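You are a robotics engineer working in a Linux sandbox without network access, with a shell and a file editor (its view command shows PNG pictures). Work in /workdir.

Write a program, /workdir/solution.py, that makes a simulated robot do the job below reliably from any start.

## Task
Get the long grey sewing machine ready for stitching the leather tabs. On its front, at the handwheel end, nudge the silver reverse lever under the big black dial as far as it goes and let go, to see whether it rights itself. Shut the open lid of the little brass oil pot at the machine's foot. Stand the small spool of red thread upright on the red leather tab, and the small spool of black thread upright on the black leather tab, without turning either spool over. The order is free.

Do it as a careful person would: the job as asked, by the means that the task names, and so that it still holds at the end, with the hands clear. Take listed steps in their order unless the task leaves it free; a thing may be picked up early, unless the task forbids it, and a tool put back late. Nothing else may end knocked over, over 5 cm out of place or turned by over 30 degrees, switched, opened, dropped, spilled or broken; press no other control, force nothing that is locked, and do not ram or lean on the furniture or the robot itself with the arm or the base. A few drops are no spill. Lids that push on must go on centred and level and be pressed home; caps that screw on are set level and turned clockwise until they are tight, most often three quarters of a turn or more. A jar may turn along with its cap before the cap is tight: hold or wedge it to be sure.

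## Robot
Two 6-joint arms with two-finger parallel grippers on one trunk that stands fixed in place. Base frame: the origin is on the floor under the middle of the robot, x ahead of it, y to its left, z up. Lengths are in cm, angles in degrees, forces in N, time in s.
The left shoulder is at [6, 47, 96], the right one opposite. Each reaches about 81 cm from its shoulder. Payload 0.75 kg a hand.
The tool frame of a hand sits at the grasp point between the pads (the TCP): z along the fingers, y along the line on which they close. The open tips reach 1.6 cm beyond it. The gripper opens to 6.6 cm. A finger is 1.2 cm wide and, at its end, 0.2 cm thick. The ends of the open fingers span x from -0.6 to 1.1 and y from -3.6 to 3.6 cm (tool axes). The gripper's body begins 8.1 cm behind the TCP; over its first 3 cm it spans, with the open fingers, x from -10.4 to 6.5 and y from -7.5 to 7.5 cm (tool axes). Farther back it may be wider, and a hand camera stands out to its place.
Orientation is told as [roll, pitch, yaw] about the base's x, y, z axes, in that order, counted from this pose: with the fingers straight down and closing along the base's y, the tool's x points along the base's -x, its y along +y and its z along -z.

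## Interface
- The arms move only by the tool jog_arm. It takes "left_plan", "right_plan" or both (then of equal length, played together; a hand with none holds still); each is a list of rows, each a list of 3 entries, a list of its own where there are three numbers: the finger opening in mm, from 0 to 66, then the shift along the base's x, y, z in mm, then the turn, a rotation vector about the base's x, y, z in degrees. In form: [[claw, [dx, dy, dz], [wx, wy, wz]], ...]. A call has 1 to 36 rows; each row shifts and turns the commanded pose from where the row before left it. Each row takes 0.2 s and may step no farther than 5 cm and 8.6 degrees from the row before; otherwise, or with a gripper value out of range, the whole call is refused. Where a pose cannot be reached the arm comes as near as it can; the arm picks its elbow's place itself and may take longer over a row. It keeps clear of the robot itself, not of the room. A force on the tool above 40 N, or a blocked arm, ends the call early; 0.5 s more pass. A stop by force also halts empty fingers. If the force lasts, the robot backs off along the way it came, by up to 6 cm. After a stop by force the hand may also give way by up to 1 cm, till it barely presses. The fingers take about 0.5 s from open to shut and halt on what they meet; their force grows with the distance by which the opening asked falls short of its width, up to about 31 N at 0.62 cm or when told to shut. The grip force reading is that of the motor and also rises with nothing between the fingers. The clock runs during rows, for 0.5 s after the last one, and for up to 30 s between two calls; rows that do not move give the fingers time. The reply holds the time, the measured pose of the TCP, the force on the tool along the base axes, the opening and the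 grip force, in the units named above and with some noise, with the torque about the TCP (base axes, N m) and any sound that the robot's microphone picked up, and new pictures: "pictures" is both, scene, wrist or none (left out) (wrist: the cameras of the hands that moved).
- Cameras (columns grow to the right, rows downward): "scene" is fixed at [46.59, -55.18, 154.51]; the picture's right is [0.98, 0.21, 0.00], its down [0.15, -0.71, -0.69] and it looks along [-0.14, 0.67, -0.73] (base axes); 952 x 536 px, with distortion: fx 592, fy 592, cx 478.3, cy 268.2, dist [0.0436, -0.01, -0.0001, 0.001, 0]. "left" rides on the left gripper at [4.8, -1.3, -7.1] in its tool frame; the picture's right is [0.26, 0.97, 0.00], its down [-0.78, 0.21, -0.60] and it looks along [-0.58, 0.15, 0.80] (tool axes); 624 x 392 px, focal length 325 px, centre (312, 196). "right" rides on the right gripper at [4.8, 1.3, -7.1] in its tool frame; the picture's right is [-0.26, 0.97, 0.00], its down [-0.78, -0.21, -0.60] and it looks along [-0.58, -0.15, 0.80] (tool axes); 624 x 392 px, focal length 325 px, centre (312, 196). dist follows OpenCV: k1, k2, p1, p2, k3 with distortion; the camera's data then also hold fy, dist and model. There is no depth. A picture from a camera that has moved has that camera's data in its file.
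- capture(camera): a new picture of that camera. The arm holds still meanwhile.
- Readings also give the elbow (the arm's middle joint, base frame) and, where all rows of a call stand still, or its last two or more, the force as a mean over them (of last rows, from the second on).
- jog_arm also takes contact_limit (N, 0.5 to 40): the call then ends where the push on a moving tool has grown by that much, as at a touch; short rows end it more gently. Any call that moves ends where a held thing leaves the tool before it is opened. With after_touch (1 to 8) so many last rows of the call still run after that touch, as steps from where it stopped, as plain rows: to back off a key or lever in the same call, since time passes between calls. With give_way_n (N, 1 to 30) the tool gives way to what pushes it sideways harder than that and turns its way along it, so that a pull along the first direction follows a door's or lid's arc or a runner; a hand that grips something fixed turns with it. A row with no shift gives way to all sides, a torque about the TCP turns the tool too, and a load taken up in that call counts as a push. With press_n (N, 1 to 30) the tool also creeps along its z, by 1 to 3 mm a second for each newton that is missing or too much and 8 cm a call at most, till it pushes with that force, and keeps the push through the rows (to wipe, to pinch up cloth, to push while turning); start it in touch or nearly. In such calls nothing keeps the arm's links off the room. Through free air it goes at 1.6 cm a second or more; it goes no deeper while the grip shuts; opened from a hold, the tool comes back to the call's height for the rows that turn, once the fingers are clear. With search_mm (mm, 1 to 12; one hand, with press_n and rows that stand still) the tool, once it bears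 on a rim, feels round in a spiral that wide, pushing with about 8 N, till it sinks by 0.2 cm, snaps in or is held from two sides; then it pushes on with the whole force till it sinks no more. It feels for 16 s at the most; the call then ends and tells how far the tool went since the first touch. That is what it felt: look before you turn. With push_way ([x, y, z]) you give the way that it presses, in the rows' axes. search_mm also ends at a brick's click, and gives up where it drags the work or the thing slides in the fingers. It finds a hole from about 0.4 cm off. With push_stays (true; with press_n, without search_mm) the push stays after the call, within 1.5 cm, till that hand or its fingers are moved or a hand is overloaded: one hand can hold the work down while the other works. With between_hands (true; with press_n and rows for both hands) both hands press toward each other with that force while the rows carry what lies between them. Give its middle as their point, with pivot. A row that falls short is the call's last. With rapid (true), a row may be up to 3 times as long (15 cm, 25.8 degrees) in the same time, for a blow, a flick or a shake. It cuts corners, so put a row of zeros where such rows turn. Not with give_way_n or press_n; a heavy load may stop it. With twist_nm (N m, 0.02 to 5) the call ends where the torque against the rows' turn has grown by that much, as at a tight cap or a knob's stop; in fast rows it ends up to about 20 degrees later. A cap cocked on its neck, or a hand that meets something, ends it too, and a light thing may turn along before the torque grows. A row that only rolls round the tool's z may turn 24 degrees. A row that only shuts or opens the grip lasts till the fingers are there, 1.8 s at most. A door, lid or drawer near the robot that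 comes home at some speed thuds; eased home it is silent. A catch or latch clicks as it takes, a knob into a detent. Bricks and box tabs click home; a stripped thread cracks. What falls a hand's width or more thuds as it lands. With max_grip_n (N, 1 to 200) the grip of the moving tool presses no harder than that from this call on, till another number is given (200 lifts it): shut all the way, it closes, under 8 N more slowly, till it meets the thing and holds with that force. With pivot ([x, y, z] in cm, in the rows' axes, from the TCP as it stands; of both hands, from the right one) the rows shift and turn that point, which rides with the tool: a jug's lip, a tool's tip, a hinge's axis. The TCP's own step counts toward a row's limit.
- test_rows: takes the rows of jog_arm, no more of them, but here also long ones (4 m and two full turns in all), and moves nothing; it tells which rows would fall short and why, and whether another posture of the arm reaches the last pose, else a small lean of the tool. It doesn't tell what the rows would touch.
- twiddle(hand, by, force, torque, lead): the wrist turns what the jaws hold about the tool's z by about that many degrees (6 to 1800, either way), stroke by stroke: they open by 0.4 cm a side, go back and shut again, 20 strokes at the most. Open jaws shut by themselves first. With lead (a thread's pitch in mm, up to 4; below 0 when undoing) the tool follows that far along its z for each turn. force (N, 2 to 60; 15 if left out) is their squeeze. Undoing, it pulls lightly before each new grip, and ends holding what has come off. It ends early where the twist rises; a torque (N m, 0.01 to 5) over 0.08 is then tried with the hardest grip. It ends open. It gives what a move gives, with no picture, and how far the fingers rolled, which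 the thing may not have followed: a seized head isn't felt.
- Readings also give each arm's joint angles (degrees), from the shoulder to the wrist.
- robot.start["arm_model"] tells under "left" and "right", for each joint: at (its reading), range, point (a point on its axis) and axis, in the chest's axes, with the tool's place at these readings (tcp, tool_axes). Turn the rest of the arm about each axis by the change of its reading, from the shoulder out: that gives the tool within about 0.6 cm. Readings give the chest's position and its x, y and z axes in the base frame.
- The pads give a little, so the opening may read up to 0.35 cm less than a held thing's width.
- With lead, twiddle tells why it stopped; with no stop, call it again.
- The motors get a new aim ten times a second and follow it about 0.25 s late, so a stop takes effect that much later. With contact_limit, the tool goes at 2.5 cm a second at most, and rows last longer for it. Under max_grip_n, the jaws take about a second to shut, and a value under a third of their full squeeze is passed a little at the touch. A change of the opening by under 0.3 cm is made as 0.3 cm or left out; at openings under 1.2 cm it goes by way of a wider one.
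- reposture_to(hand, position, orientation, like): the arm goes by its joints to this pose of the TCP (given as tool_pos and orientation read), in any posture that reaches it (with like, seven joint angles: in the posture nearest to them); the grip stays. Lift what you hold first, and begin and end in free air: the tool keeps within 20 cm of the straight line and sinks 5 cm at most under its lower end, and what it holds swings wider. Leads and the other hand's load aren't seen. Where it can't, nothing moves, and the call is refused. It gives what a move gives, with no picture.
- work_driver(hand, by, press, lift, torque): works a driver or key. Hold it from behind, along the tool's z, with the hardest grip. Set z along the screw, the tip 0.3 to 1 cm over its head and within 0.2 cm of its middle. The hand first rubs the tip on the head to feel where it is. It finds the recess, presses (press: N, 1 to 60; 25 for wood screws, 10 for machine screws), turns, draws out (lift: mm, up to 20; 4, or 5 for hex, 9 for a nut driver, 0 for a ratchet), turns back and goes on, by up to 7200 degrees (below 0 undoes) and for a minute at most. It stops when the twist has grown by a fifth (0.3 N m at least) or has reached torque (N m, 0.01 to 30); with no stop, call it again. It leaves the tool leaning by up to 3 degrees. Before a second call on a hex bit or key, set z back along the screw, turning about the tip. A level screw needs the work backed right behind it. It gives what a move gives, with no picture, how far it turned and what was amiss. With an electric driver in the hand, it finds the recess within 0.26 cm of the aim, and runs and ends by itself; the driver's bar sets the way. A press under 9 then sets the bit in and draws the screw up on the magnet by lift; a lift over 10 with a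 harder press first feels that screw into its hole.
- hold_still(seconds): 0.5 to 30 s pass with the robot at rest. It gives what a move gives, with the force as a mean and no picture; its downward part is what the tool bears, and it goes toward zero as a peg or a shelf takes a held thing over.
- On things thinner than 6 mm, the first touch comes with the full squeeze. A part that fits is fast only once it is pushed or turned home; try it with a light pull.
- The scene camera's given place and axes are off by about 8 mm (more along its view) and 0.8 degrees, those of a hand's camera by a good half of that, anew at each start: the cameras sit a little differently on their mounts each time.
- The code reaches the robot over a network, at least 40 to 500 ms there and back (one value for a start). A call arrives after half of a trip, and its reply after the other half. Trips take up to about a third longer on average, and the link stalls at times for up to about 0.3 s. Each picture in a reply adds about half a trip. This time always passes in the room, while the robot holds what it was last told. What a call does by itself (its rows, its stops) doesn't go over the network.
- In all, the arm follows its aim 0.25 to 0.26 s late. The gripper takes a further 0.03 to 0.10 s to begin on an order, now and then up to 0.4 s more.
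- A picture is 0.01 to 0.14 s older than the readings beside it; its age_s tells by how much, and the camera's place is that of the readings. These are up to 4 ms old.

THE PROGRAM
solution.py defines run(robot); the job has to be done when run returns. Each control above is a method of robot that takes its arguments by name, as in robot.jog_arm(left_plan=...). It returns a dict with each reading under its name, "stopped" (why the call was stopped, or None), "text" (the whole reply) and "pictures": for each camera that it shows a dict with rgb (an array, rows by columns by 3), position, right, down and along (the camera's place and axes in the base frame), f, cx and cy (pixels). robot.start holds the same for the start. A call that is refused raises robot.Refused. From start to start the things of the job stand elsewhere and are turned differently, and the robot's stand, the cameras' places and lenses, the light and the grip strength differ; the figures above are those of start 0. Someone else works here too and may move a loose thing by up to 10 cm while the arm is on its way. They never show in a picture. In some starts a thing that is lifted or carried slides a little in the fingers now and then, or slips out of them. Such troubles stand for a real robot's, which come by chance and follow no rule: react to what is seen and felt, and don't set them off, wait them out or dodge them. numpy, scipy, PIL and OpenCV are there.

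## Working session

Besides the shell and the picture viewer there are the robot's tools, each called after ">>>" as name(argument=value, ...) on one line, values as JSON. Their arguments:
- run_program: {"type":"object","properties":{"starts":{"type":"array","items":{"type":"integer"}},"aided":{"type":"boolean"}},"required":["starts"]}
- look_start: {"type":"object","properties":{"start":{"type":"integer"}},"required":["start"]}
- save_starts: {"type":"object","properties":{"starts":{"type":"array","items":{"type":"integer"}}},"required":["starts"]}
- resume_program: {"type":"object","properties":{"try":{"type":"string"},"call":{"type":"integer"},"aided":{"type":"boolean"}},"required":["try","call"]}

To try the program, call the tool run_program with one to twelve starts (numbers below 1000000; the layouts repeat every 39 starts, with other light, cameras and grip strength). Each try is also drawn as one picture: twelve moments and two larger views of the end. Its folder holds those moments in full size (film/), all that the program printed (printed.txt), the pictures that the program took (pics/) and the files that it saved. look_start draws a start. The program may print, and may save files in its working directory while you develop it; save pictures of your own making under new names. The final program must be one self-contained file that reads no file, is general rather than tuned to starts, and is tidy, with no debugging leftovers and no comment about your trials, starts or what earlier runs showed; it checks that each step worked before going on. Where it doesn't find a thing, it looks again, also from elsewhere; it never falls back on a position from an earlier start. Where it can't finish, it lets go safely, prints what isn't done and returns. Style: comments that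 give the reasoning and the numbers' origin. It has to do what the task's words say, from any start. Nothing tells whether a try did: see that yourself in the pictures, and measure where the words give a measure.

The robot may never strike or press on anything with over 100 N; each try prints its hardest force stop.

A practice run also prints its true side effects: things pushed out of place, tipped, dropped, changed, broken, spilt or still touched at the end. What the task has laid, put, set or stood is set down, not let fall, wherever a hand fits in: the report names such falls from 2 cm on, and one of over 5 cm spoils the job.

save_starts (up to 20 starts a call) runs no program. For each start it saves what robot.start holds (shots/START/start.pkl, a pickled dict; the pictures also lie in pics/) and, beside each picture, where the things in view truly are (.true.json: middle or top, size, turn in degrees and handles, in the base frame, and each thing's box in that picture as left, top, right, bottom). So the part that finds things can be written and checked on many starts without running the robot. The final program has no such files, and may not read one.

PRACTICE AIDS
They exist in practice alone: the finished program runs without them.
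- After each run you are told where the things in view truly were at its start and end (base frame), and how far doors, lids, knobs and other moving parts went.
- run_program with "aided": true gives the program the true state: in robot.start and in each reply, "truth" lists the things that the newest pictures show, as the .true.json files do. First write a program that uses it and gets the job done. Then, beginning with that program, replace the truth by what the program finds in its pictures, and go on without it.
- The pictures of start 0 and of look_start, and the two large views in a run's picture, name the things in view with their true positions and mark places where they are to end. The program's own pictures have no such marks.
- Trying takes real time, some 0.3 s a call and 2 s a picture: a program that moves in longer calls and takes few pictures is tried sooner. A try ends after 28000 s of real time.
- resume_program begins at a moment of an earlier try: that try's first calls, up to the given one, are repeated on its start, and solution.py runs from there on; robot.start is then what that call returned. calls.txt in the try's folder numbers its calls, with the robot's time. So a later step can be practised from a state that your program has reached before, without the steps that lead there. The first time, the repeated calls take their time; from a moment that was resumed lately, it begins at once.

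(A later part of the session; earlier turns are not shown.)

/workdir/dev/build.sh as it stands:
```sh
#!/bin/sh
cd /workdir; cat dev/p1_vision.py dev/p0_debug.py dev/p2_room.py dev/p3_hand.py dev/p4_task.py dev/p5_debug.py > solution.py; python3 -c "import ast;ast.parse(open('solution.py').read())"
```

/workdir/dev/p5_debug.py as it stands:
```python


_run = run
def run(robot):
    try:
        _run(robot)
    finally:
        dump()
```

>>> run_program(starts=[26,27,28,29,30,31,32,33,34,35,36,37])

```text
start 26: the program ran to its end; ended at 245 s after 167 calls; force stops 0; side effects: none; picture: runs/015_start26/film.png
truly, at the start (base frame, cm): reverse lever middle [57.8, 22.5, 87.1], turned to -0.0 degrees (shut 0.0, open 22.0); oil reservoir lid middle [58.3, 15.1, 91.2], turned to 110.0 degrees (shut 0.0, open 110.0); thread spool middle [46.4, -16.9, 84.1], turned 100.0 degrees; leather tab middle [40.4, -7.0, 82.1], turned 163.0 degrees; thread spool middle [58.4, -1.2, 84.1], turned 120.0 degrees; leather tab middle [37.0, 12.0, 82.3], turned -180.0 degrees; loose elastic cord middle [49.6, 69.2, 82.2]; loose elastic cord middle [49.4, 64.6, 82.1]; thread tension knob middle [60.6, 78.6, 96.7], turned to 120.0 degrees (shut 0.0, open 240.0); thread take-up lever middle [61.4, 82.1, 100.9], turned to 0.0 degrees (shut 0.0, open 45.0); handwheel middle [66.2, 3.8, 98.4], turned to 0.0 degrees (shut 0.0, open 360.0)
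truly, at the end (base frame, cm): reverse lever middle [57.8, 22.5, 87.1], turned to -0.0 degrees (shut 0.0, open 22.0); oil reservoir lid middle [58.3, 11.5, 88.6], turned to -0.0 degrees (shut 0.0, open 110.0); thread spool middle [36.8, 12.2, 84.6], turned 144.0 degrees; leather tab middle [37.0, 12.0, 82.3], turned 179.0 degrees; wound bobbin middle [67.2, 37.9, 105.0], turned 90.0 degrees; bobbin winder latch middle [68.7, 40.0, 105.0], turned to 0.0 degrees (shut 0.0, open 46.0); thin cord middle [58.2, 34.4, 82.7]; thin cord middle [58.4, 34.1, 82.7]; thin cord middle [58.2, 34.5, 82.4]; thin cord middle [58.3, 34.1, 82.4]; thin cord middle [58.3, 33.7, 82.2]; thin cord middle [58.5, 33.8, 82.4]; stitch length dial middle [59.8, 22.5, 92.5], turned to 60.0 degrees (shut 0.0, open 120.0); thin cord middle [58.5, 32.7, 82.6]; thin cord middle [58.6, 32.9, 82.5]; thin cord middle [58.7, 31.5, 82.9]
truly, parts that move: reverse lever turns from 0 (shut) to 22 (open) degrees: -0 at the start, -0 to 22 on the way, -0 at the end; oil reservoir lid turns from 0 (shut) to 110 (open) degrees: 110 at the start, -0 to 110 on the way, -0 at the end; thread tension knob turns from 0 (shut) to 240 (open) degrees: 120 at the start, 120 to 120 on the way, 120 at the end; thread take-up lever turns from 0 (shut) to 45 (open) degrees: 0 at the start, 0 to 0 on the way, 0 at the end; handwheel turns from 0 (shut) to 360 (open) degrees: 0 at the start, 0 to 0 on the way, 0 at the end; stitch length dial turns from 0 (shut) to 120 (open) degrees: 60 at the start, 60 to 60 on the way, 60 at the end; winder tension knob turns from 0 (shut) to 180 (open) degrees: 90 at the start, 90 to 90 on the way, 90 at the end; machine power switch turns from -12 (shut) to 12 (open) degrees: -12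 at the start, -12 to -12 on the way, -12 at the end
The reverse lever went to its stop and was let go; it righted itself.
The oil pot is shut.
Trouble: the red spool is not where it was.
Both spools stand on their tabs.
The machine is ready.

start 27: the program ran to its end; ended at 204 s after 130 calls; force stops 0; side effects: none; picture: runs/015_start27/film.png
truly, at the start (base frame, cm): reverse lever middle [57.8, 12.5, 87.1], turned to -0.0 degrees (shut 0.0, open 22.0); oil reservoir lid middle [58.3, 5.1, 91.2], turned to 110.0 degrees (shut 0.0, open 110.0); thread spool middle [60.3, -10.8, 84.1], turned -115.0 degrees; leather tab middle [42.2, -20.4, 82.1], turned -180.0 degrees; thread spool middle [49.7, -0.5, 84.1], turned -144.0 degrees; leather tab middle [37.0, 2.0, 82.3], turned -180.0 degrees; thread take-up lever middle [61.4, 72.1, 100.9], turned to 0.0 degrees (shut 0.0, open 45.0); thread tension knob middle [60.6, 68.6, 96.7], turned to 120.0 degrees (shut 0.0, open 240.0); walking foot screw middle [66.0, 77.1, 105.5], turned to 120.0 degrees (shut 0.0, open 240.0); loose elastic cord middle [49.6, 59.2, 82.2]; foot pressure screw middle [66.9, 75.2, 106.7], turned to 120.0 degrees (shut 0.0, open 240.0); loose elastic cord middle [49.4, 54.6, 82.1]; handwheel middle [66.2, -6.2, 98.4], turned to 0.0 degrees (shut 0.0, open 360.0); presser foot middle [68.1, 76.6, 85.8], slid to 0.79 (shut 0.0, open 1.1); bobbin slide plate middle [65.4, 80.1, 82.1], slid to 0.0 (shut 0.0, open 5.0)
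truly, at the end (base frame, cm): reverse lever middle [57.8, 12.5, 87.1], turned to -0.0 degrees (shut 0.0, open 22.0); oil reservoir lid middle [58.3, 1.5, 88.6], turned to -0.0 degrees (shut 0.0, open 110.0); thread spool middle [42.2, -20.3, 84.4], turned -103.0 degrees; leather tab middle [42.2, -20.4, 82.1], turned -180.0 degrees; thread spool middle [37.1, 2.2, 84.6], turned -134.0 degrees; leather tab middle [37.1, 2.2, 82.3], turned -180.0 degrees; loose elastic cord middle [49.4, 54.6, 82.1]; loose elastic cord middle [49.6, 59.2, 82.2]; thread tension knob middle [60.6, 68.6, 96.7], turned to 120.0 degrees (shut 0.0, open 240.0); thread take-up lever middle [61.4, 72.1, 100.9], turned to 0.0 degrees (shut 0.0, open 45.0); wound bobbin middle [67.2, 27.9, 105.0], turned 90.0 degrees; bobbin winder latch middle [68.7, 30.0, 105.0], turned to 0.0 degrees (shut 0.0, open 46.0)
truly, parts that move: reverse lever turns from 0 (shut) to 22 (open) degrees: -0 at the start, -0 to 22 on the way, -0 at the end; oil reservoir lid turns from 0 (shut) to 110 (open) degrees: 110 at the start, -0 to 110 on the way, -0 at the end; thread take-up lever turns from 0 (shut) to 45 (open) degrees: 0 at the start, 0 to 0 on the way, 0 at the end; thread tension knob turns from 0 (shut) to 240 (open) degrees: 120 at the start, 120 to 120 on the way, 120 at the end; walking foot screw turns from 0 (shut) to 240 (open) degrees: 120 at the start, 120 to 120 on the way, 120 at the end; foot pressure screw turns from 0 (shut) to 240 (open) degrees: 120 at the start, 120 to 120 on the way, 120 at the end; handwheel turns from 0 (shut) to 360 (open) degrees: 0 at the start, 0 to 0 on the way, 0 at the end; presser foot slides from 0 (shut) to 11 (open) mm: 7.9 at the start, 7.9 to 7.9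 on the way, 7.9 at the end
The reverse lever went to its stop and was let go; it righted itself.
The oil pot is shut.
Both spools stand on their tabs.
The machine is ready.

start 28: the program ran to its end; ended at 182 s after 118 calls; force stops 0; side effects: none; picture: runs/015_start28/film.png
truly, at the start (base frame, cm): reverse lever middle [52.8, 17.5, 87.1], turned to -0.0 degrees (shut 0.0, open 22.0); oil reservoir lid middle [53.3, 10.1, 91.2], turned to 110.0 degrees (shut 0.0, open 110.0); thread spool middle [37.5, -4.1, 84.1], turned 55.0 degrees; leather tab middle [33.3, -18.7, 82.1], turned -150.0 degrees; thread spool middle [32.3, -1.9, 84.1], turned -98.0 degrees; leather tab middle [32.0, 7.0, 82.3], turned -180.0 degrees; thread take-up lever middle [56.4, 77.1, 100.9], turned to 0.0 degrees (shut 0.0, open 45.0); thread tension knob middle [55.6, 73.6, 96.7], turned to 120.0 degrees (shut 0.0, open 240.0); loose elastic cord middle [44.6, 64.2, 82.2]; loose elastic cord middle [44.4, 59.5, 82.1]; handwheel middle [61.2, -1.2, 98.4], turned to 0.0 degrees (shut 0.0, open 360.0); presser foot middle [63.1, 81.6, 85.8], slid to 0.79 (shut 0.0, open 1.1); stitch length dial middle [54.8, 17.5, 92.5], turned to 60.0 degrees (shut 0.0, open 120.0); bobbin slide plate middle [60.4, 85.0, 82.1], slid to 0.0 (shut 0.0, open 5.0)
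truly, at the end (base frame, cm): reverse lever middle [52.8, 17.5, 87.1], turned to -0.0 degrees (shut 0.0, open 22.0); oil reservoir lid middle [53.3, 6.5, 88.6], turned to -0.0 degrees (shut 0.0, open 110.0); thread spool middle [33.5, -18.4, 84.4], turned 47.0 degrees; leather tab middle [33.3, -18.7, 82.1], turned -150.0 degrees; thread spool middle [31.7, 7.2, 84.6], turned -31.0 degrees; leather tab middle [32.0, 7.1, 82.3], turned -180.0 degrees; wound bobbin middle [62.2, 32.9, 105.0], turned 90.0 degrees; bobbin winder latch middle [63.7, 35.0, 105.0], turned to 0.0 degrees (shut 0.0, open 46.0); thin cord middle [53.2, 29.4, 82.7]; thin cord middle [53.3, 29.4, 82.4]; thin cord middle [53.4, 29.1, 82.7]; thin cord middle [53.3, 29.1, 82.4]; thin cord middle [53.3, 28.7, 82.2]; thin cord middle [53.5, 28.7, 82.4]; winder tension knob middle [64.6, 23.4, 107.7], turned to 90.0 degrees (shut 0.0, open 180.0); thin cord middle [53.6, 27.7, 82.6]
truly, parts that move: reverse lever turns from 0 (shut) to 22 (open) degrees: -0 at the start, -0 to 22 on the way, -0 at the end; oil reservoir lid turns from 0 (shut) to 110 (open) degrees: 110 at the start, -0 to 110 on the way, -0 at the end; thread take-up lever turns from 0 (shut) to 45 (open) degrees: 0 at the start, 0 to 0 on the way, 0 at the end; thread tension knob turns from 0 (shut) to 240 (open) degrees: 120 at the start, 120 to 120 on the way, 120 at the end; handwheel turns from 0 (shut) to 360 (open) degrees: 0 at the start, 0 to 0 on the way, 0 at the end; presser foot slides from 0 (shut) to 11 (open) mm: 7.9 at the start, 7.9 to 7.9 on the way, 7.9 at the end; stitch length dial turns from 0 (shut) to 120 (open) degrees: 60 at the start, 60 to 60 on the way, 60 at the end; bobbin slide plate slides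 from 0 (shut) to 50 (open) mm: 0 at the start, 0 to 0 on the way, 0 at the end
The reverse lever went to its stop and was let go; it righted itself.
The oil pot is shut.
Both spools stand on their tabs.
The machine is ready.

start 29: the program ran to its end; ended at 199 s after 122 calls; force stops 0; side effects: none; picture: runs/015_start29/film.png
truly, at the start (base frame, cm): reverse lever middle [52.8, 27.5, 87.1], turned to -0.0 degrees (shut 0.0, open 22.0); oil reservoir lid middle [53.3, 20.1, 91.2], turned to 110.0 degrees (shut 0.0, open 110.0); thread spool middle [45.1, 7.3, 84.1], turned 107.0 degrees; leather tab middle [36.7, -4.1, 82.1], turned 96.0 degrees; thread spool middle [32.9, 3.4, 84.1], turned -96.0 degrees; leather tab middle [32.0, 17.0, 82.3], turned -180.0 degrees; wound bobbin middle [62.2, 42.9, 105.0], turned 90.0 degrees; stitch length dial middle [54.8, 27.5, 92.5], turned to 60.0 degrees (shut 0.0, open 120.0); winder tension knob middle [64.6, 33.4, 107.7], turned to 90.0 degrees (shut 0.0, open 180.0); bobbin winder latch middle [63.7, 45.0, 105.0], turned to 0.0 degrees (shut 0.0, open 46.0); thin cord middle [53.7, 36.5, 82.9]; thin cord middle [53.7, 36.1, 82.8]; thin cord middle [53.9, 35.4, 82.9]; thin cord middle [54.1, 34.8, 83.0]; thin cord middle [53.2, 39.4, 82.7]; thin cord middle [53.6, 37.7, 82.6]
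truly, at the end (base frame, cm): reverse lever middle [52.8, 27.5, 87.1], turned to -0.0 degrees (shut 0.0, open 22.0); oil reservoir lid middle [53.3, 16.5, 88.6], turned to -0.0 degrees (shut 0.0, open 110.0); thread spool middle [36.9, -3.7, 84.4], turned 132.0 degrees; leather tab middle [36.7, -4.1, 82.1], turned 96.0 degrees; thread spool middle [31.1, 17.3, 84.5], turned -87.0 degrees; leather tab middle [32.1, 16.9, 82.3], turned -180.0 degrees; wound bobbin middle [62.2, 42.9, 105.0], turned 90.0 degrees; stitch length dial middle [54.8, 27.5, 92.5], turned to 60.0 degrees (shut 0.0, open 120.0); winder tension knob middle [64.6, 33.4, 107.7], turned to 90.0 degrees (shut 0.0, open 180.0); thin cord middle [53.2, 39.4, 82.7]; thin cord middle [53.4, 39.1, 82.7]; thin cord middle [53.3, 39.4, 82.4]; thin cord middle [53.3, 39.1, 82.4]; thin cord middle [53.3, 38.7, 82.2]; thin cord middle [53.5, 38.7, 82.4]; thin cord middle [53.6, 37.7, 82.6]
truly, parts that move: reverse lever turns from 0 (shut) to 22 (open) degrees: -0 at the start, -0 to 22 on the way, -0 at the end; oil reservoir lid turns from 0 (shut) to 110 (open) degrees: 110 at the start, -0 to 110 on the way, -0 at the end; stitch length dial turns from 0 (shut) to 120 (open) degrees: 60 at the start, 60 to 60 on the way, 60 at the end; winder tension knob turns from 0 (shut) to 180 (open) degrees: 90 at the start, 90 to 90 on the way, 90 at the end; bobbin winder latch turns from 0 (shut) to 46 (open) degrees: 0 at the start, 0 to 0 on the way, 0 at the end; handwheel turns from 0 (shut) to 360 (open) degrees: 0 at the start, 0 to 0 on the way, 0 at the end; machine power switch turns from -12 (shut) to 12 (open) degrees: -12 at the start, -12 to -12 on the way, -12 at the end
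The reverse lever went to its stop and was let go; it righted itself.
The oil pot is shut.
Both spools stand on their tabs.
The machine is ready.

start 30: the program ran to its end; ended at 241 s after 144 calls; force stops 0; side effects: none; picture: runs/015_start30/film.png
truly, at the start (base frame, cm): reverse lever middle [52.8, 17.5, 87.1], turned to -0.0 degrees (shut 0.0, open 22.0); oil reservoir lid middle [53.3, 10.1, 91.2], turned to 110.0 degrees (shut 0.0, open 110.0); thread spool middle [59.9, -9.5, 84.1], turned 9.0 degrees; leather tab middle [47.6, -10.4, 82.1], turned 159.0 degrees; thread spool middle [38.6, 2.1, 84.1], turned -129.0 degrees; leather tab middle [32.0, 7.0, 82.3], turned -180.0 degrees; stitch length dial middle [54.8, 17.5, 92.5], turned to 60.0 degrees (shut 0.0, open 120.0); handwheel middle [61.2, -1.2, 98.4], turned to 0.0 degrees (shut 0.0, open 360.0); winder tension knob middle [64.6, 23.4, 107.7], turned to 90.0 degrees (shut 0.0, open 180.0); thin cord middle [54.2, 23.7, 82.8]; thin cord middle [54.1, 24.8, 83.0]; thin cord middle [54.3, 23.8, 82.7]; thin cord middle [54.1, 24.2, 82.7]; thin cord middle [54.6, 22.7, 82.5]; thin cord middle [54.4, 22.9, 82.3]; thin cord middle [54.3, 23.6, 82.5]
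truly, at the end (base frame, cm): reverse lever middle [52.8, 17.5, 87.1], turned to -0.0 degrees (shut 0.0, open 22.0); oil reservoir lid middle [53.3, 6.5, 88.6], turned to -0.0 degrees (shut 0.0, open 110.0); thread spool middle [47.7, -10.1, 84.4], turned 20.0 degrees; leather tab middle [47.6, -10.4, 82.1], turned 159.0 degrees; thread spool middle [31.7, 7.1, 84.6], turned -121.0 degrees; leather tab middle [32.1, 7.2, 82.3], turned 180.0 degrees; loose elastic cord middle [44.4, 59.5, 82.1]; wound bobbin middle [62.2, 32.9, 105.0], turned 90.0 degrees; bobbin winder latch middle [63.7, 35.0, 105.0], turned to 0.0 degrees (shut 0.0, open 46.0); loose elastic cord middle [44.6, 64.2, 82.2]; thread tension knob middle [55.6, 73.6, 96.7], turned to 120.0 degrees (shut 0.0, open 240.0); thin cord middle [53.2, 29.4, 82.7]; thin cord middle [53.3, 29.4, 82.4]; thin cord middle [53.4, 29.1, 82.7]; thin cord middle [53.3, 29.1, 82.4]; winder tension knob middle [64.6, 23.4, 107.7], turned to 90.0 degrees (shut 0.0, open 180.0)
truly, parts that move: reverse lever turns from 0 (shut) to 22 (open) degrees: -0 at the start, -0 to 22 on the way, -0 at the end; oil reservoir lid turns from 0 (shut) to 110 (open) degrees: 110 at the start, -0 to 110 on the way, -0 at the end; stitch length dial turns from 0 (shut) to 120 (open) degrees: 60 at the start, 60 to 60 on the way, 60 at the end; handwheel turns from 0 (shut) to 360 (open) degrees: 0 at the start, 0 to 0 on the way, 0 at the end; winder tension knob turns from 0 (shut) to 180 (open) degrees: 90 at the start, 90 to 90 on the way, 90 at the end; bobbin winder latch turns from 0 (shut) to 46 (open) degrees: 0 at the start, 0 to 0 on the way, 0 at the end; machine power switch turns from -12 (shut) to 12 (open) degrees: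 -12 at the start, -12 to -12 on the way, -12 at the end; thread tension knob turns from 0 (shut) to 240 (open) degrees: 120 at the start, 120 to 120 on the way, 120 at the end
The reverse lever went to its stop and was let go; it righted itself.
The oil pot is shut.
Both spools stand on their tabs.
The machine is ready.

start 31: the program ran to its end; ended at 201 s after 123 calls; force stops 0; side effects: none; picture: runs/015_start31/film.png
truly, at the start (base frame, cm): reverse lever middle [52.8, 17.5, 87.1], turned to -0.0 degrees (shut 0.0, open 22.0); oil reservoir lid middle [53.3, 10.1, 91.2], turned to 110.0 degrees (shut 0.0, open 110.0); thread spool middle [56.5, -17.0, 84.1], turned 146.0 degrees; leather tab middle [34.9, -21.0, 82.1], turned 130.0 degrees; thread spool middle [50.7, -10.6, 84.1], turned 44.0 degrees; leather tab middle [32.0, 7.0, 82.3], turned -180.0 degrees; stitch length dial middle [54.8, 17.5, 92.5], turned to 60.0 degrees (shut 0.0, open 120.0); handwheel middle [61.2, -1.2, 98.4], turned to 0.0 degrees (shut 0.0, open 360.0); winder tension knob middle [64.6, 23.4, 107.7], turned to 90.0 degrees (shut 0.0, open 180.0); thin cord middle [54.2, 23.7, 82.8]; thin cord middle [54.3, 23.8, 82.7]; thin cord middle [54.6, 22.7, 82.5]; thin cord middle [54.4, 22.9, 82.3]; thin cord middle [54.1, 24.8, 83.0]; thin cord middle [54.1, 24.2, 82.7]; thin cord middle [54.3, 23.6, 82.5]
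truly, at the end (base frame, cm): reverse lever middle [52.8, 17.5, 87.1], turned to -0.0 degrees (shut 0.0, open 22.0); oil reservoir lid middle [53.3, 6.5, 88.6], turned to -0.0 degrees (shut 0.0, open 110.0); thread spool middle [35.1, -20.8, 84.4], turned 156.0 degrees; leather tab middle [34.9, -21.0, 82.1], turned 130.0 degrees; thread spool middle [31.7, 7.2, 84.6], turned 97.0 degrees; leather tab middle [32.0, 7.1, 82.3], turned -180.0 degrees; loose elastic cord middle [44.4, 59.5, 82.1]; wound bobbin middle [62.2, 32.9, 105.0], turned 90.0 degrees; bobbin winder latch middle [63.7, 35.0, 105.0], turned to 0.0 degrees (shut 0.0, open 46.0); loose elastic cord middle [44.6, 64.2, 82.2]; thread tension knob middle [55.6, 73.6, 96.7], turned to 120.0 degrees (shut 0.0, open 240.0); thin cord middle [53.2, 29.4, 82.7]; thin cord middle [53.3, 29.4, 82.4]; thin cord middle [53.4, 29.1, 82.7]; thin cord middle [53.3, 29.1, 82.4]; winder tension knob middle [64.6, 23.4, 107.7], turned to 90.0 degrees (shut 0.0, open 180.0)
truly, parts that move: reverse lever turns from 0 (shut) to 22 (open) degrees: -0 at the start, -0 to 22 on the way, -0 at the end; oil reservoir lid turns from 0 (shut) to 110 (open) degrees: 110 at the start, -0 to 110 on the way, -0 at the end; stitch length dial turns from 0 (shut) to 120 (open) degrees: 60 at the start, 60 to 60 on the way, 60 at the end; handwheel turns from 0 (shut) to 360 (open) degrees: 0 at the start, 0 to 0 on the way, 0 at the end; winder tension knob turns from 0 (shut) to 180 (open) degrees: 90 at the start, 90 to 90 on the way, 90 at the end; bobbin winder latch turns from 0 (shut) to 46 (open) degrees: 0 at the start, 0 to 0 on the way, 0 at the end; machine power switch turns from -12 (shut) to 12 (open) degrees: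 -12 at the start, -12 to -12 on the way, -12 at the end; thread tension knob turns from 0 (shut) to 240 (open) degrees: 120 at the start, 120 to 120 on the way, 120 at the end
The reverse lever went to its stop and was let go; it righted itself.
The oil pot is shut.
Both spools stand on their tabs.
The machine is ready.

start 32: the program ran to its end; ended at 252 s after 158 calls; force stops 0; side effects: none; picture: runs/015_start32/film.png
truly, at the start (base frame, cm): reverse lever middle [52.8, 17.5, 87.1], turned to -0.0 degrees (shut 0.0, open 22.0); oil reservoir lid middle [53.3, 10.1, 91.2], turned to 110.0 degrees (shut 0.0, open 110.0); thread spool middle [55.7, -4.4, 84.1], turned 180.0 degrees; leather tab middle [34.4, -4.7, 82.1], turned -124.0 degrees; thread spool middle [41.5, -15.7, 84.1], turned -174.0 degrees; leather tab middle [32.0, 7.0, 82.3], turned -180.0 degrees; thread take-up lever middle [56.4, 77.1, 100.9], turned to 0.0 degrees (shut 0.0, open 45.0); thread tension knob middle [55.6, 73.6, 96.7], turned to 120.0 degrees (shut 0.0, open 240.0); loose elastic cord middle [44.6, 64.2, 82.2]; foot pressure screw middle [61.9, 80.2, 106.7], turned to 120.0 degrees (shut 0.0, open 240.0); loose elastic cord middle [44.4, 59.5, 82.1]; handwheel middle [61.2, -1.2, 98.4], turned to 0.0 degrees (shut 0.0, open 360.0); stitch length dial middle [54.8, 17.5, 92.5], turned to 60.0 degrees (shut 0.0, open 120.0); presser foot middle [63.1, 81.6, 85.8], slid to 0.79 (shut 0.0, open 1.1); bobbin slide plate middle [60.4, 85.0, 82.1], slid to 0.0 (shut 0.0, open 5.0)
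truly, at the end (base frame, cm): reverse lever middle [52.8, 17.5, 87.1], turned to -0.0 degrees (shut 0.0, open 22.0); oil reservoir lid middle [53.3, 6.5, 88.6], turned to -0.0 degrees (shut 0.0, open 110.0); thread spool middle [34.7, -4.5, 84.4], turned -154.0 degrees; leather tab middle [34.5, -4.6, 82.1], turned -124.0 degrees; thread spool middle [32.3, 7.5, 84.6], turned -150.0 degrees; leather tab middle [32.2, 7.1, 82.3], turned 179.0 degrees; loose elastic cord middle [44.4, 59.5, 82.1]; wound bobbin middle [62.2, 32.9, 105.0], turned 90.0 degrees; bobbin winder latch middle [63.7, 35.0, 105.0], turned to 0.0 degrees (shut 0.0, open 46.0); loose elastic cord middle [44.6, 64.2, 82.2]; thread tension knob middle [55.6, 73.6, 96.7], turned to 120.0 degrees (shut 0.0, open 240.0); thin cord middle [53.2, 29.4, 82.7]; thin cord middle [53.3, 29.4, 82.4]; thin cord middle [53.4, 29.1, 82.7]; thin cord middle [53.3, 29.1, 82.4]; winder tension knob middle [64.6, 23.4, 107.7], turned to 90.0 degrees (shut 0.0, open 180.0)
truly, parts that move: reverse lever turns from 0 (shut) to 22 (open) degrees: -0 at the start, -0 to 22 on the way, -0 at the end; oil reservoir lid turns from 0 (shut) to 110 (open) degrees: 110 at the start, -0 to 110 on the way, -0 at the end; thread take-up lever turns from 0 (shut) to 45 (open) degrees: 0 at the start, 0 to 0 on the way, 0 at the end; thread tension knob turns from 0 (shut) to 240 (open) degrees: 120 at the start, 120 to 120 on the way, 120 at the end; foot pressure screw turns from 0 (shut) to 240 (open) degrees: 120 at the start, 120 to 120 on the way, 120 at the end; handwheel turns from 0 (shut) to 360 (open) degrees: 0 at the start, 0 to 0 on the way, 0 at the end; stitch length dial turns from 0 (shut) to 120 (open)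 degrees: 60 at the start, 60 to 60 on the way, 60 at the end; presser foot slides from 0 (shut) to 11 (open) mm: 7.9 at the start, 7.9 to 7.9 on the way, 7.9 at the end
The reverse lever went to its stop and was let go; it righted itself.
The oil pot is shut.
Trouble: the red spool is not where it was.
Both spools stand on their tabs.
The machine is ready.

start 33: the program ran to its end; ended at 201 s after 124 calls; force stops 0; side effects: none; picture: runs/015_start33/film.png
truly, at the start (base frame, cm): reverse lever middle [52.8, 27.5, 87.1], turned to -0.0 degrees (shut 0.0, open 22.0); oil reservoir lid middle [53.3, 20.1, 91.2], turned to 110.0 degrees (shut 0.0, open 110.0); thread spool middle [59.8, -6.3, 84.1], turned -174.0 degrees; leather tab middle [34.9, -7.9, 82.1], turned -103.0 degrees; thread spool middle [46.2, 15.7, 84.1], turned 69.0 degrees; leather tab middle [32.0, 17.0, 82.3], turned -180.0 degrees; stitch length dial middle [54.8, 27.5, 92.5], turned to 60.0 degrees (shut 0.0, open 120.0); winder tension knob middle [64.6, 33.4, 107.7], turned to 90.0 degrees (shut 0.0, open 180.0); wound bobbin middle [62.2, 42.9, 105.0], turned 90.0 degrees; handwheel middle [61.2, 8.8, 98.4], turned to 0.0 degrees (shut 0.0, open 360.0); bobbin winder latch middle [63.7, 45.0, 105.0], turned to 0.0 degrees (shut 0.0, open 46.0); thin cord middle [54.1, 34.8, 83.0]; thin cord middle [54.2, 33.7, 82.8]; thin cord middle [53.9, 35.4, 82.9]; thin cord middle [53.7, 36.1, 82.8]; thin cord middle [53.8, 35.1, 82.7]
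truly, at the end (base frame, cm): reverse lever middle [52.8, 27.5, 87.1], turned to -0.0 degrees (shut 0.0, open 22.0); oil reservoir lid middle [53.3, 16.5, 88.6], turned to -0.0 degrees (shut 0.0, open 110.0); thread spool middle [35.1, -7.7, 84.4], turned -132.0 degrees; leather tab middle [34.9, -7.9, 82.1], turned -103.0 degrees; thread spool middle [31.5, 17.3, 84.6], turned 40.0 degrees; leather tab middle [32.1, 16.9, 82.3], turned -180.0 degrees; wound bobbin middle [62.2, 42.9, 105.0], turned 90.0 degrees; bobbin winder latch middle [63.7, 45.0, 105.0], turned to 0.0 degrees (shut 0.0, open 46.0); stitch length dial middle [54.8, 27.5, 92.5], turned to 60.0 degrees (shut 0.0, open 120.0); winder tension knob middle [64.6, 33.4, 107.7], turned to 90.0 degrees (shut 0.0, open 180.0); thin cord middle [53.2, 39.4, 82.7]; thin cord middle [53.4, 39.1, 82.7]; thin cord middle [53.3, 39.4, 82.4]; thin cord middle [53.3, 39.1, 82.4]; thin cord middle [53.3, 38.7, 82.2]; thin cord middle [53.5, 38.7, 82.4]
truly, parts that move: reverse lever turns from 0 (shut) to 22 (open) degrees: -0 at the start, -0 to 22 on the way, -0 at the end; oil reservoir lid turns from 0 (shut) to 110 (open) degrees: 110 at the start, -0 to 110 on the way, -0 at the end; stitch length dial turns from 0 (shut) to 120 (open) degrees: 60 at the start, 60 to 60 on the way, 60 at the end; winder tension knob turns from 0 (shut) to 180 (open) degrees: 90 at the start, 90 to 90 on the way, 90 at the end; handwheel turns from 0 (shut) to 360 (open) degrees: 0 at the start, 0 to 0 on the way, 0 at the end; bobbin winder latch turns from 0 (shut) to 46 (open) degrees: 0 at the start, 0 to 0 on the way, 0 at the end; machine power switch turns from -12 (shut) to 12 (open) degrees: -12 at the start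, -12 to -12 on the way, -12 at the end
The reverse lever went to its stop and was let go; it righted itself.
The oil pot is shut.
Both spools stand on their tabs.
The machine is ready.

start 34: the program ran to its end; ended at 201 s after 129 calls; force stops 0; side effects: none; picture: runs/015_start34/film.png
truly, at the start (base frame, cm): reverse lever middle [57.8, 22.5, 87.1], turned to -0.0 degrees (shut 0.0, open 22.0); oil reservoir lid middle [58.3, 15.1, 91.2], turned to 110.0 degrees (shut 0.0, open 110.0); thread spool middle [60.3, -6.0, 84.1], turned 31.0 degrees; leather tab middle [38.8, -12.8, 82.1], turned -175.0 degrees; thread spool middle [53.2, -3.0, 84.1], turned 11.0 degrees; leather tab middle [37.0, 12.0, 82.3], turned -180.0 degrees; stitch length dial middle [59.8, 22.5, 92.5], turned to 60.0 degrees (shut 0.0, open 120.0); handwheel middle [66.2, 3.8, 98.4], turned to 0.0 degrees (shut 0.0, open 360.0); winder tension knob middle [69.6, 28.4, 107.7], turned to 90.0 degrees (shut 0.0, open 180.0); wound bobbin middle [67.2, 37.9, 105.0], turned 90.0 degrees; thin cord middle [59.2, 28.7, 82.8]; thin cord middle [59.1, 29.8, 83.0]; thin cord middle [59.1, 29.2, 82.7]; thin cord middle [58.9, 30.4, 82.9]; thin cord middle [58.8, 30.1, 82.7]; thin cord middle [59.3, 28.8, 82.7]
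truly, at the end (base frame, cm): reverse lever middle [57.8, 22.5, 87.1], turned to -0.0 degrees (shut 0.0, open 22.0); oil reservoir lid middle [58.3, 11.5, 88.6], turned to -0.0 degrees (shut 0.0, open 110.0); thread spool middle [39.3, -13.0, 84.4], turned 68.0 degrees; leather tab middle [38.9, -12.7, 82.1], turned -175.0 degrees; thread spool middle [37.1, 12.3, 84.6], turned 46.0 degrees; leather tab middle [36.9, 11.9, 82.3], turned 178.0 degrees; wound bobbin middle [67.2, 37.9, 105.0], turned 90.0 degrees; loose elastic cord middle [49.4, 64.5, 82.1]; bobbin winder latch middle [68.7, 40.0, 105.0], turned to 0.0 degrees (shut 0.0, open 46.0); loose elastic cord middle [49.6, 69.2, 82.2]; thin cord middle [58.2, 34.4, 82.7]; thin cord middle [58.4, 34.1, 82.7]; thin cord middle [58.3, 34.4, 82.4]; thin cord middle [58.3, 34.1, 82.4]; thin cord middle [58.3, 33.7, 82.2]; stitch length dial middle [59.8, 22.5, 92.5], turned to 60.0 degrees (shut 0.0, open 120.0)
truly, parts that move: reverse lever turns from 0 (shut) to 22 (open) degrees: -0 at the start, -0 to 22 on the way, -0 at the end; oil reservoir lid turns from 0 (shut) to 110 (open) degrees: 110 at the start, -0 to 110 on the way, -0 at the end; stitch length dial turns from 0 (shut) to 120 (open) degrees: 60 at the start, 60 to 60 on the way, 60 at the end; handwheel turns from 0 (shut) to 360 (open) degrees: 0 at the start, 0 to 0 on the way, 0 at the end; winder tension knob turns from 0 (shut) to 180 (open) degrees: 90 at the start, 90 to 90 on the way, 90 at the end; machine power switch turns from -12 (shut) to 12 (open) degrees: -12 at the start, -12 to -12 on the way, -12 at the end; bobbin winder latch turns from 0 (shut) to 46 (open) degrees: 0 at the start, 0 to 0 on the way, 0 at the end
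The reverse lever went to its stop and was let go; it righted itself.
The oil pot is shut.
Both spools stand on their tabs.
The machine is ready.

start 35: the program ran to its end; ended at 221 s after 138 calls; force stops 0; side effects: none; picture: runs/015_start35/film.png
truly, at the start (base frame, cm): reverse lever middle [52.8, 7.5, 87.1], turned to -0.0 degrees (shut 0.0, open 22.0); oil reservoir lid middle [53.3, 0.1, 91.2], turned to 110.0 degrees (shut 0.0, open 110.0); thread spool middle [59.7, -23.0, 84.1], turned 94.0 degrees; leather tab middle [34.9, -19.9, 82.1], turned 13.0 degrees; thread spool middle [42.2, -13.5, 84.1], turned -118.0 degrees; leather tab middle [32.0, -3.0, 82.3], turned -180.0 degrees; thread take-up lever middle [56.4, 67.1, 100.9], turned to 0.0 degrees (shut 0.0, open 45.0); thread tension knob middle [55.6, 63.6, 96.7], turned to 120.0 degrees (shut 0.0, open 240.0); foot pressure screw middle [61.9, 70.2, 106.7], turned to 120.0 degrees (shut 0.0, open 240.0); loose elastic cord middle [44.6, 54.2, 82.2]; loose elastic cord middle [44.4, 49.5, 82.1]; presser foot middle [63.1, 71.6, 85.8], slid to 0.79 (shut 0.0, open 1.1); handwheel middle [61.2, -11.2, 98.4], turned to 0.0 degrees (shut 0.0, open 360.0); bobbin slide plate middle [60.4, 75.0, 82.1], slid to 0.0 (shut 0.0, open 5.0); stitch length dial middle [54.8, 7.5, 92.5], turned to 60.0 degrees (shut 0.0, open 120.0)
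truly, at the end (base frame, cm): reverse lever middle [52.8, 7.5, 87.1], turned to -0.0 degrees (shut 0.0, open 22.0); oil reservoir lid middle [53.3, -3.5, 88.6], turned to -0.0 degrees (shut 0.0, open 110.0); thread spool middle [35.1, -19.9, 84.4], turned 118.0 degrees; leather tab middle [34.9, -19.9, 82.1], turned 13.0 degrees; thread spool middle [31.7, -2.8, 84.6], turned -93.0 degrees; leather tab middle [32.2, -2.8, 82.3], turned 179.0 degrees; loose elastic cord middle [44.4, 49.5, 82.1]; loose elastic cord middle [44.6, 54.2, 82.2]; thread tension knob middle [55.6, 63.6, 96.7], turned to 120.0 degrees (shut 0.0, open 240.0); foot pressure screw middle [61.9, 70.2, 106.7], turned to 120.0 degrees (shut 0.0, open 240.0); wound bobbin middle [62.2, 22.9, 105.0], turned 90.0 degrees; bobbin winder latch middle [63.7, 25.0, 105.0], turned to 0.0 degrees (shut 0.0, open 46.0)
truly, parts that move: reverse lever turns from 0 (shut) to 22 (open) degrees: -0 at the start, -0 to 22 on the way, -0 at the end; oil reservoir lid turns from 0 (shut) to 110 (open) degrees: 110 at the start, -0 to 110 on the way, -0 at the end; thread take-up lever turns from 0 (shut) to 45 (open) degrees: 0 at the start, 0 to 0 on the way, 0 at the end; thread tension knob turns from 0 (shut) to 240 (open) degrees: 120 at the start, 120 to 120 on the way, 120 at the end; foot pressure screw turns from 0 (shut) to 240 (open) degrees: 120 at the start, 120 to 120 on the way, 120 at the end; presser foot slides from 0 (shut) to 11 (open) mm: 7.9 at the start, 7.9 to 7.9 on the way, 7.9 at the end; handwheel turns from 0 (shut) to 360 (open) degrees: 0 at the start, 0 to 0 on the way, 0 at the end; bobbin slide plate slides from 0 (shut) to 50 (open) mm: 0 at the start, 0 to 0 on the way,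 0 at the end
The reverse lever went to its stop and was let go; it righted itself.
The oil pot is shut.
Trouble: the black spool is not where it was.
Both spools stand on their tabs.
The machine is ready.

start 36: the program ran to its end; ended at 175 s after 121 calls; force stops 0; side effects: none; picture: runs/015_start36/film.png
truly, at the start (base frame, cm): reverse lever middle [52.8, 17.5, 87.1], turned to -0.0 degrees (shut 0.0, open 22.0); oil reservoir lid middle [53.3, 10.1, 91.2], turned to 110.0 degrees (shut 0.0, open 110.0); thread spool middle [50.2, -5.5, 84.1], turned 152.0 degrees; leather tab middle [40.3, -19.2, 82.1], turned 85.0 degrees; thread spool middle [39.7, 4.7, 84.1], turned -103.0 degrees; leather tab middle [32.0, 7.0, 82.3], turned -180.0 degrees; stitch length dial middle [54.8, 17.5, 92.5], turned to 60.0 degrees (shut 0.0, open 120.0); handwheel middle [61.2, -1.2, 98.4], turned to 0.0 degrees (shut 0.0, open 360.0); winder tension knob middle [64.6, 23.4, 107.7], turned to 90.0 degrees (shut 0.0, open 180.0); wound bobbin middle [62.2, 32.9, 105.0], turned 90.0 degrees; thin cord middle [54.2, 23.7, 82.8]; thin cord middle [54.1, 24.8, 83.0]; thin cord middle [54.3, 23.8, 82.7]; thin cord middle [54.1, 24.2, 82.7]; thin cord middle [54.6, 22.7, 82.5]; thin cord middle [54.3, 23.6, 82.5]
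truly, at the end (base frame, cm): reverse lever middle [52.8, 17.5, 87.1], turned to -0.0 degrees (shut 0.0, open 22.0); oil reservoir lid middle [53.3, 6.5, 88.6], turned to -0.0 degrees (shut 0.0, open 110.0); thread spool middle [41.5, -19.6, 84.4], turned 143.0 degrees; leather tab middle [40.3, -19.2, 82.1], turned 85.0 degrees; thread spool middle [31.9, 7.1, 84.6], turned -93.0 degrees; leather tab middle [31.9, 6.9, 82.3], turned 180.0 degrees; wound bobbin middle [62.2, 32.9, 105.0], turned 90.0 degrees; bobbin winder latch middle [63.7, 35.0, 105.0], turned to 0.0 degrees (shut 0.0, open 46.0); thin cord middle [53.2, 29.4, 82.7]; thin cord middle [53.3, 29.4, 82.4]; thin cord middle [53.4, 29.1, 82.7]; thin cord middle [53.3, 29.1, 82.4]; winder tension knob middle [64.6, 23.4, 107.7], turned to 90.0 degrees (shut 0.0, open 180.0); thin cord middle [53.3, 28.7, 82.2]; thin cord middle [53.5, 28.7, 82.4]; thin cord middle [53.6, 27.7, 82.6]
truly, parts that move: reverse lever turns from 0 (shut) to 22 (open) degrees: -0 at the start, -0 to 22 on the way, -0 at the end; oil reservoir lid turns from 0 (shut) to 110 (open) degrees: 110 at the start, -0 to 110 on the way, -0 at the end; stitch length dial turns from 0 (shut) to 120 (open) degrees: 60 at the start, 60 to 60 on the way, 60 at the end; handwheel turns from 0 (shut) to 360 (open) degrees: 0 at the start, 0 to 0 on the way, 0 at the end; winder tension knob turns from 0 (shut) to 180 (open) degrees: 90 at the start, 90 to 90 on the way, 90 at the end; machine power switch turns from -12 (shut) to 12 (open) degrees: -12 at the start, -12 to -12 on the way, -12 at the end; bobbin winder latch turns from 0 (shut) to 46 (open) degrees: 0 at the start, 0 to 0 on the way, 0 at the end
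The reverse lever went to its stop and was let go; it righted itself.
The oil pot is shut.
Both spools stand on their tabs.
The machine is ready.

start 37: the program ran to its end; ended at 268 s after 169 calls; force stops 0; side effects: none; picture: runs/015_start37/film.png
truly, at the start (base frame, cm): reverse lever middle [57.8, 12.5, 87.1], turned to -0.0 degrees (shut 0.0, open 22.0); oil reservoir lid middle [58.3, 5.1, 91.2], turned to 110.0 degrees (shut 0.0, open 110.0); thread spool middle [48.7, -9.2, 84.1], turned -165.0 degrees; leather tab middle [38.7, -22.3, 82.1], turned 165.0 degrees; thread spool middle [50.1, 1.2, 84.1], turned -53.0 degrees; leather tab middle [37.0, 2.0, 82.3], turned -180.0 degrees; stitch length dial middle [59.8, 12.5, 92.5], turned to 60.0 degrees (shut 0.0, open 120.0); wound bobbin middle [67.2, 27.9, 105.0], turned 90.0 degrees; winder tension knob middle [69.6, 18.4, 107.7], turned to 90.0 degrees (shut 0.0, open 180.0); thin cord middle [58.7, 21.1, 82.8]; thin cord middle [59.1, 19.8, 83.0]; thin cord middle [58.7, 21.5, 82.9]; thin cord middle [58.9, 20.4, 82.9]; thin cord middle [58.8, 20.1, 82.7]; thin cord middle [59.2, 18.7, 82.8]; thin cord middle [58.6, 20.6, 82.5]
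truly, at the end (base frame, cm): reverse lever middle [57.8, 12.5, 87.1], turned to -0.0 degrees (shut 0.0, open 22.0); oil reservoir lid middle [58.3, 1.5, 88.6], turned to -0.0 degrees (shut 0.0, open 110.0); thread spool middle [38.7, -22.0, 84.4], turned -170.0 degrees; leather tab middle [38.7, -22.3, 82.1], turned 165.0 degrees; thread spool middle [37.0, 1.9, 84.6], turned -33.0 degrees; leather tab middle [36.9, 1.9, 82.3], turned 179.0 degrees; loose elastic cord middle [49.4, 54.5, 82.1]; loose elastic cord middle [49.6, 59.2, 82.2]; thread tension knob middle [60.6, 68.6, 96.7], turned to 120.0 degrees (shut 0.0, open 240.0); wound bobbin middle [67.2, 27.9, 105.0], turned 90.0 degrees; bobbin winder latch middle [68.7, 30.0, 105.0], turned to 0.0 degrees (shut 0.0, open 46.0)
truly, parts that move: reverse lever turns from 0 (shut) to 22 (open) degrees: -0 at the start, -0 to 22 on the way, -0 at the end; oil reservoir lid turns from 0 (shut) to 110 (open) degrees: 110 at the start, -0 to 110 on the way, -0 at the end; stitch length dial turns from 0 (shut) to 120 (open) degrees: 60 at the start, 60 to 60 on the way, 60 at the end; winder tension knob turns from 0 (shut) to 180 (open) degrees: 90 at the start, 90 to 90 on the way, 90 at the end; bobbin winder latch turns from 0 (shut) to 46 (open) degrees: 0 at the start, 0 to 0 on the way, 0 at the end; handwheel turns from 0 (shut) to 360 (open) degrees: 0 at the start, 0 to 0 on the way, 0 at the end; machine power switch turns from -12 (shut) to 12 (open) degrees: -12 at the start, -12 to -12 on the way, -12 at the end; thread tension knob turns from 0 (shut) to 240 (open) degrees: 120 at the start, 120 to 120 on the way, 120 at the end
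Trouble: the lever was not felt to reach its stop.
Trouble: the lever was not felt to reach its stop.
The reverse lever went to its stop and was let go; it righted itself.
The oil pot is shut.
Both spools stand on their tabs.
The machine is ready.
```

View /workdir/runs/015_start26/film.png

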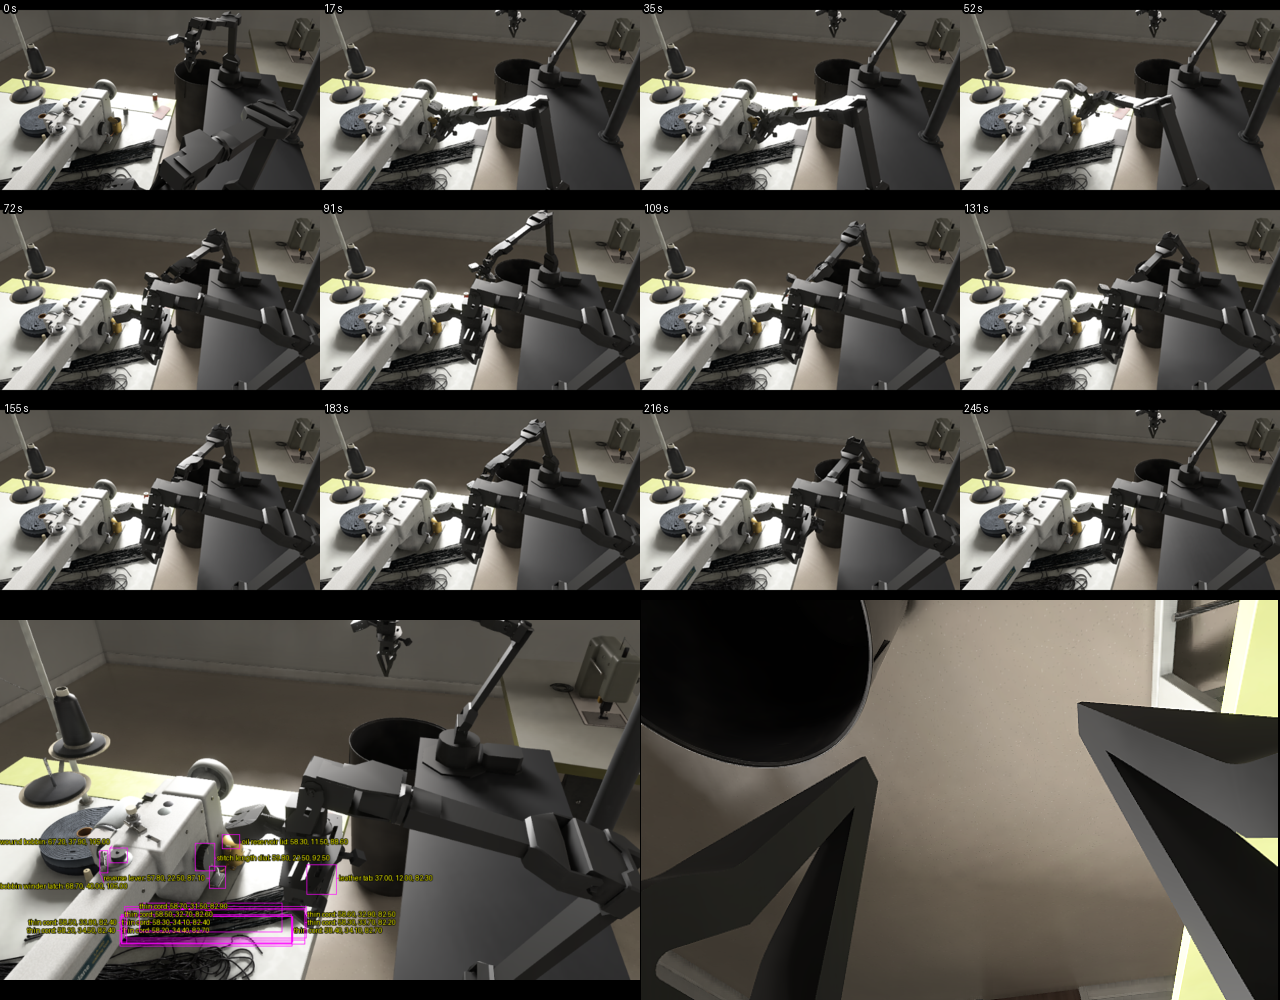

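```bash
cd /workdir && ls runs/015_start37 runs/015_start37/pics | head -70 | tr '\n' ' '; echo; sed -n 1,75p runs/015_start37/calls.txt | cut -c1-150
```

```text
runs/015_start37: calls.txt film film.png pics printed.txt solution.py  runs/015_start37/pics: 000_left.json 000_left.png 000_right.json 000_right.png 000_scene.json 000_scene.png 004_left.json 004_left.png 006_left.json 006_left.png 009_left.json 009_left.png 011_left.json 011_left.png 034_left.json 034_left.png 036_left.json 036_left.png 039_left.json 039_left.png 062_left.json 062_left.png 064_left.json 064_left.png 067_left.json 067_left.png 092_left.json 092_left.png 094_left.json 094_left.png 097_left.json 097_left.png 115_left.json 115_left.png 119_right.json 119_right.png 121_right.json 121_right.png 124_right.json 124_right.png 126_right.json 126_right.png 129_right.json 129_right.png 131_right.json 131_right.png 133_right.json 133_right.png 137_right.json 137_right.png 139_right.json 139_right.png 149_right.json 149_right.png 163_right.json 163_right.png 165_right.json 165_right.png 167_right.json 167_right.png 170_right.json 
1 3.1 s jog_arm
2 5.4 s jog_arm
3 6.4 s jog_arm
4 8.8 s jog_arm
5 9.8 s jog_arm
6 11.4 s jog_arm
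7 12.4 s jog_arm
8 14.9 s jog_arm
9 15.9 s jog_arm
10 17.8 s jog_arm
11 19.2 s jog_arm
12 20.4 s jog_arm
13 21.7 s jog_arm
14 23.1 s jog_arm
15 24.5 s jog_arm
16 25.9 s jog_arm
17 27.3 s jog_arm
18 28.7 s jog_arm
19 30.1 s jog_arm
20 31.5 s jog_arm
21 32.9 s jog_arm
22 34.2 s jog_arm
23 35.6 s jog_arm
24 38.4 s jog_arm
25 39.8 s jog_arm
26 41.4 s jog_arm
27 42.4 s jog_arm
28 44.2 s jog_arm
29 45.1 s jog_arm
30 47.6 s jog_arm
31 48.6 s jog_arm
32 50.5 s jog_arm
33 51.9 s jog_arm
34 52.8 s jog_arm
35 54.0 s jog_arm
36 55.4 s jog_arm
37 56.8 s jog_arm
38 58.3 s jog_arm
39 59.6 s jog_arm
40 61.0 s jog_arm
41 62.4 s jog_arm
42 63.8 s jog_arm
43 65.2 s jog_arm
44 66.6 s jog_arm
45 67.9 s jog_arm
46 70.8 s jog_arm
47 72.2 s jog_arm
48 73.8 s jog_arm
49 74.8 s jog_arm
50 76.5 s jog_arm
51 77.5 s jog_arm
52 80.0 s jog_arm
53 81.0 s jog_arm
54 82.8 s jog_arm
55 84.2 s jog_arm
56 85.4 s jog_arm
57 86.8 s jog_arm
58 88.0 s jog_arm
59 89.4 s jog_arm
60 90.8 s jog_arm
61 92.2 s jog_arm
62 93.6 s jog_arm
63 95.0 s jog_arm
64 96.3 s jog_arm
65 97.7 s jog_arm
66 99.1 s jog_arm
67 100.5 s jog_arm
68 101.9 s jog_arm
69 103.0 s jog_arm
70 106.6 s jog_arm
71 108.0 s jog_arm
72 109.0 s jog_arm
73 110.0 s jog_arm
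74 112.2 s jog_arm
75 113.2 s jog_arm
```

```bash
cd /workdir && cp solution.py dev/final_v1.py && python3 - <<'EOF'
import glob,cv2,numpy as np
a=sorted(glob.glob('runs/015_start26/pics/*_right.png'))[-2:]
b=['runs/015_start37/pics/011_left.png']
print(a)
cv2.imwrite('view/z.png',np.hstack([cv2.imread(f) for f in a+b]))
EOF
sh dev/build.sh
```

```text
['runs/015_start26/pics/195_right.png', 'runs/015_start26/pics/197_right.png']
```

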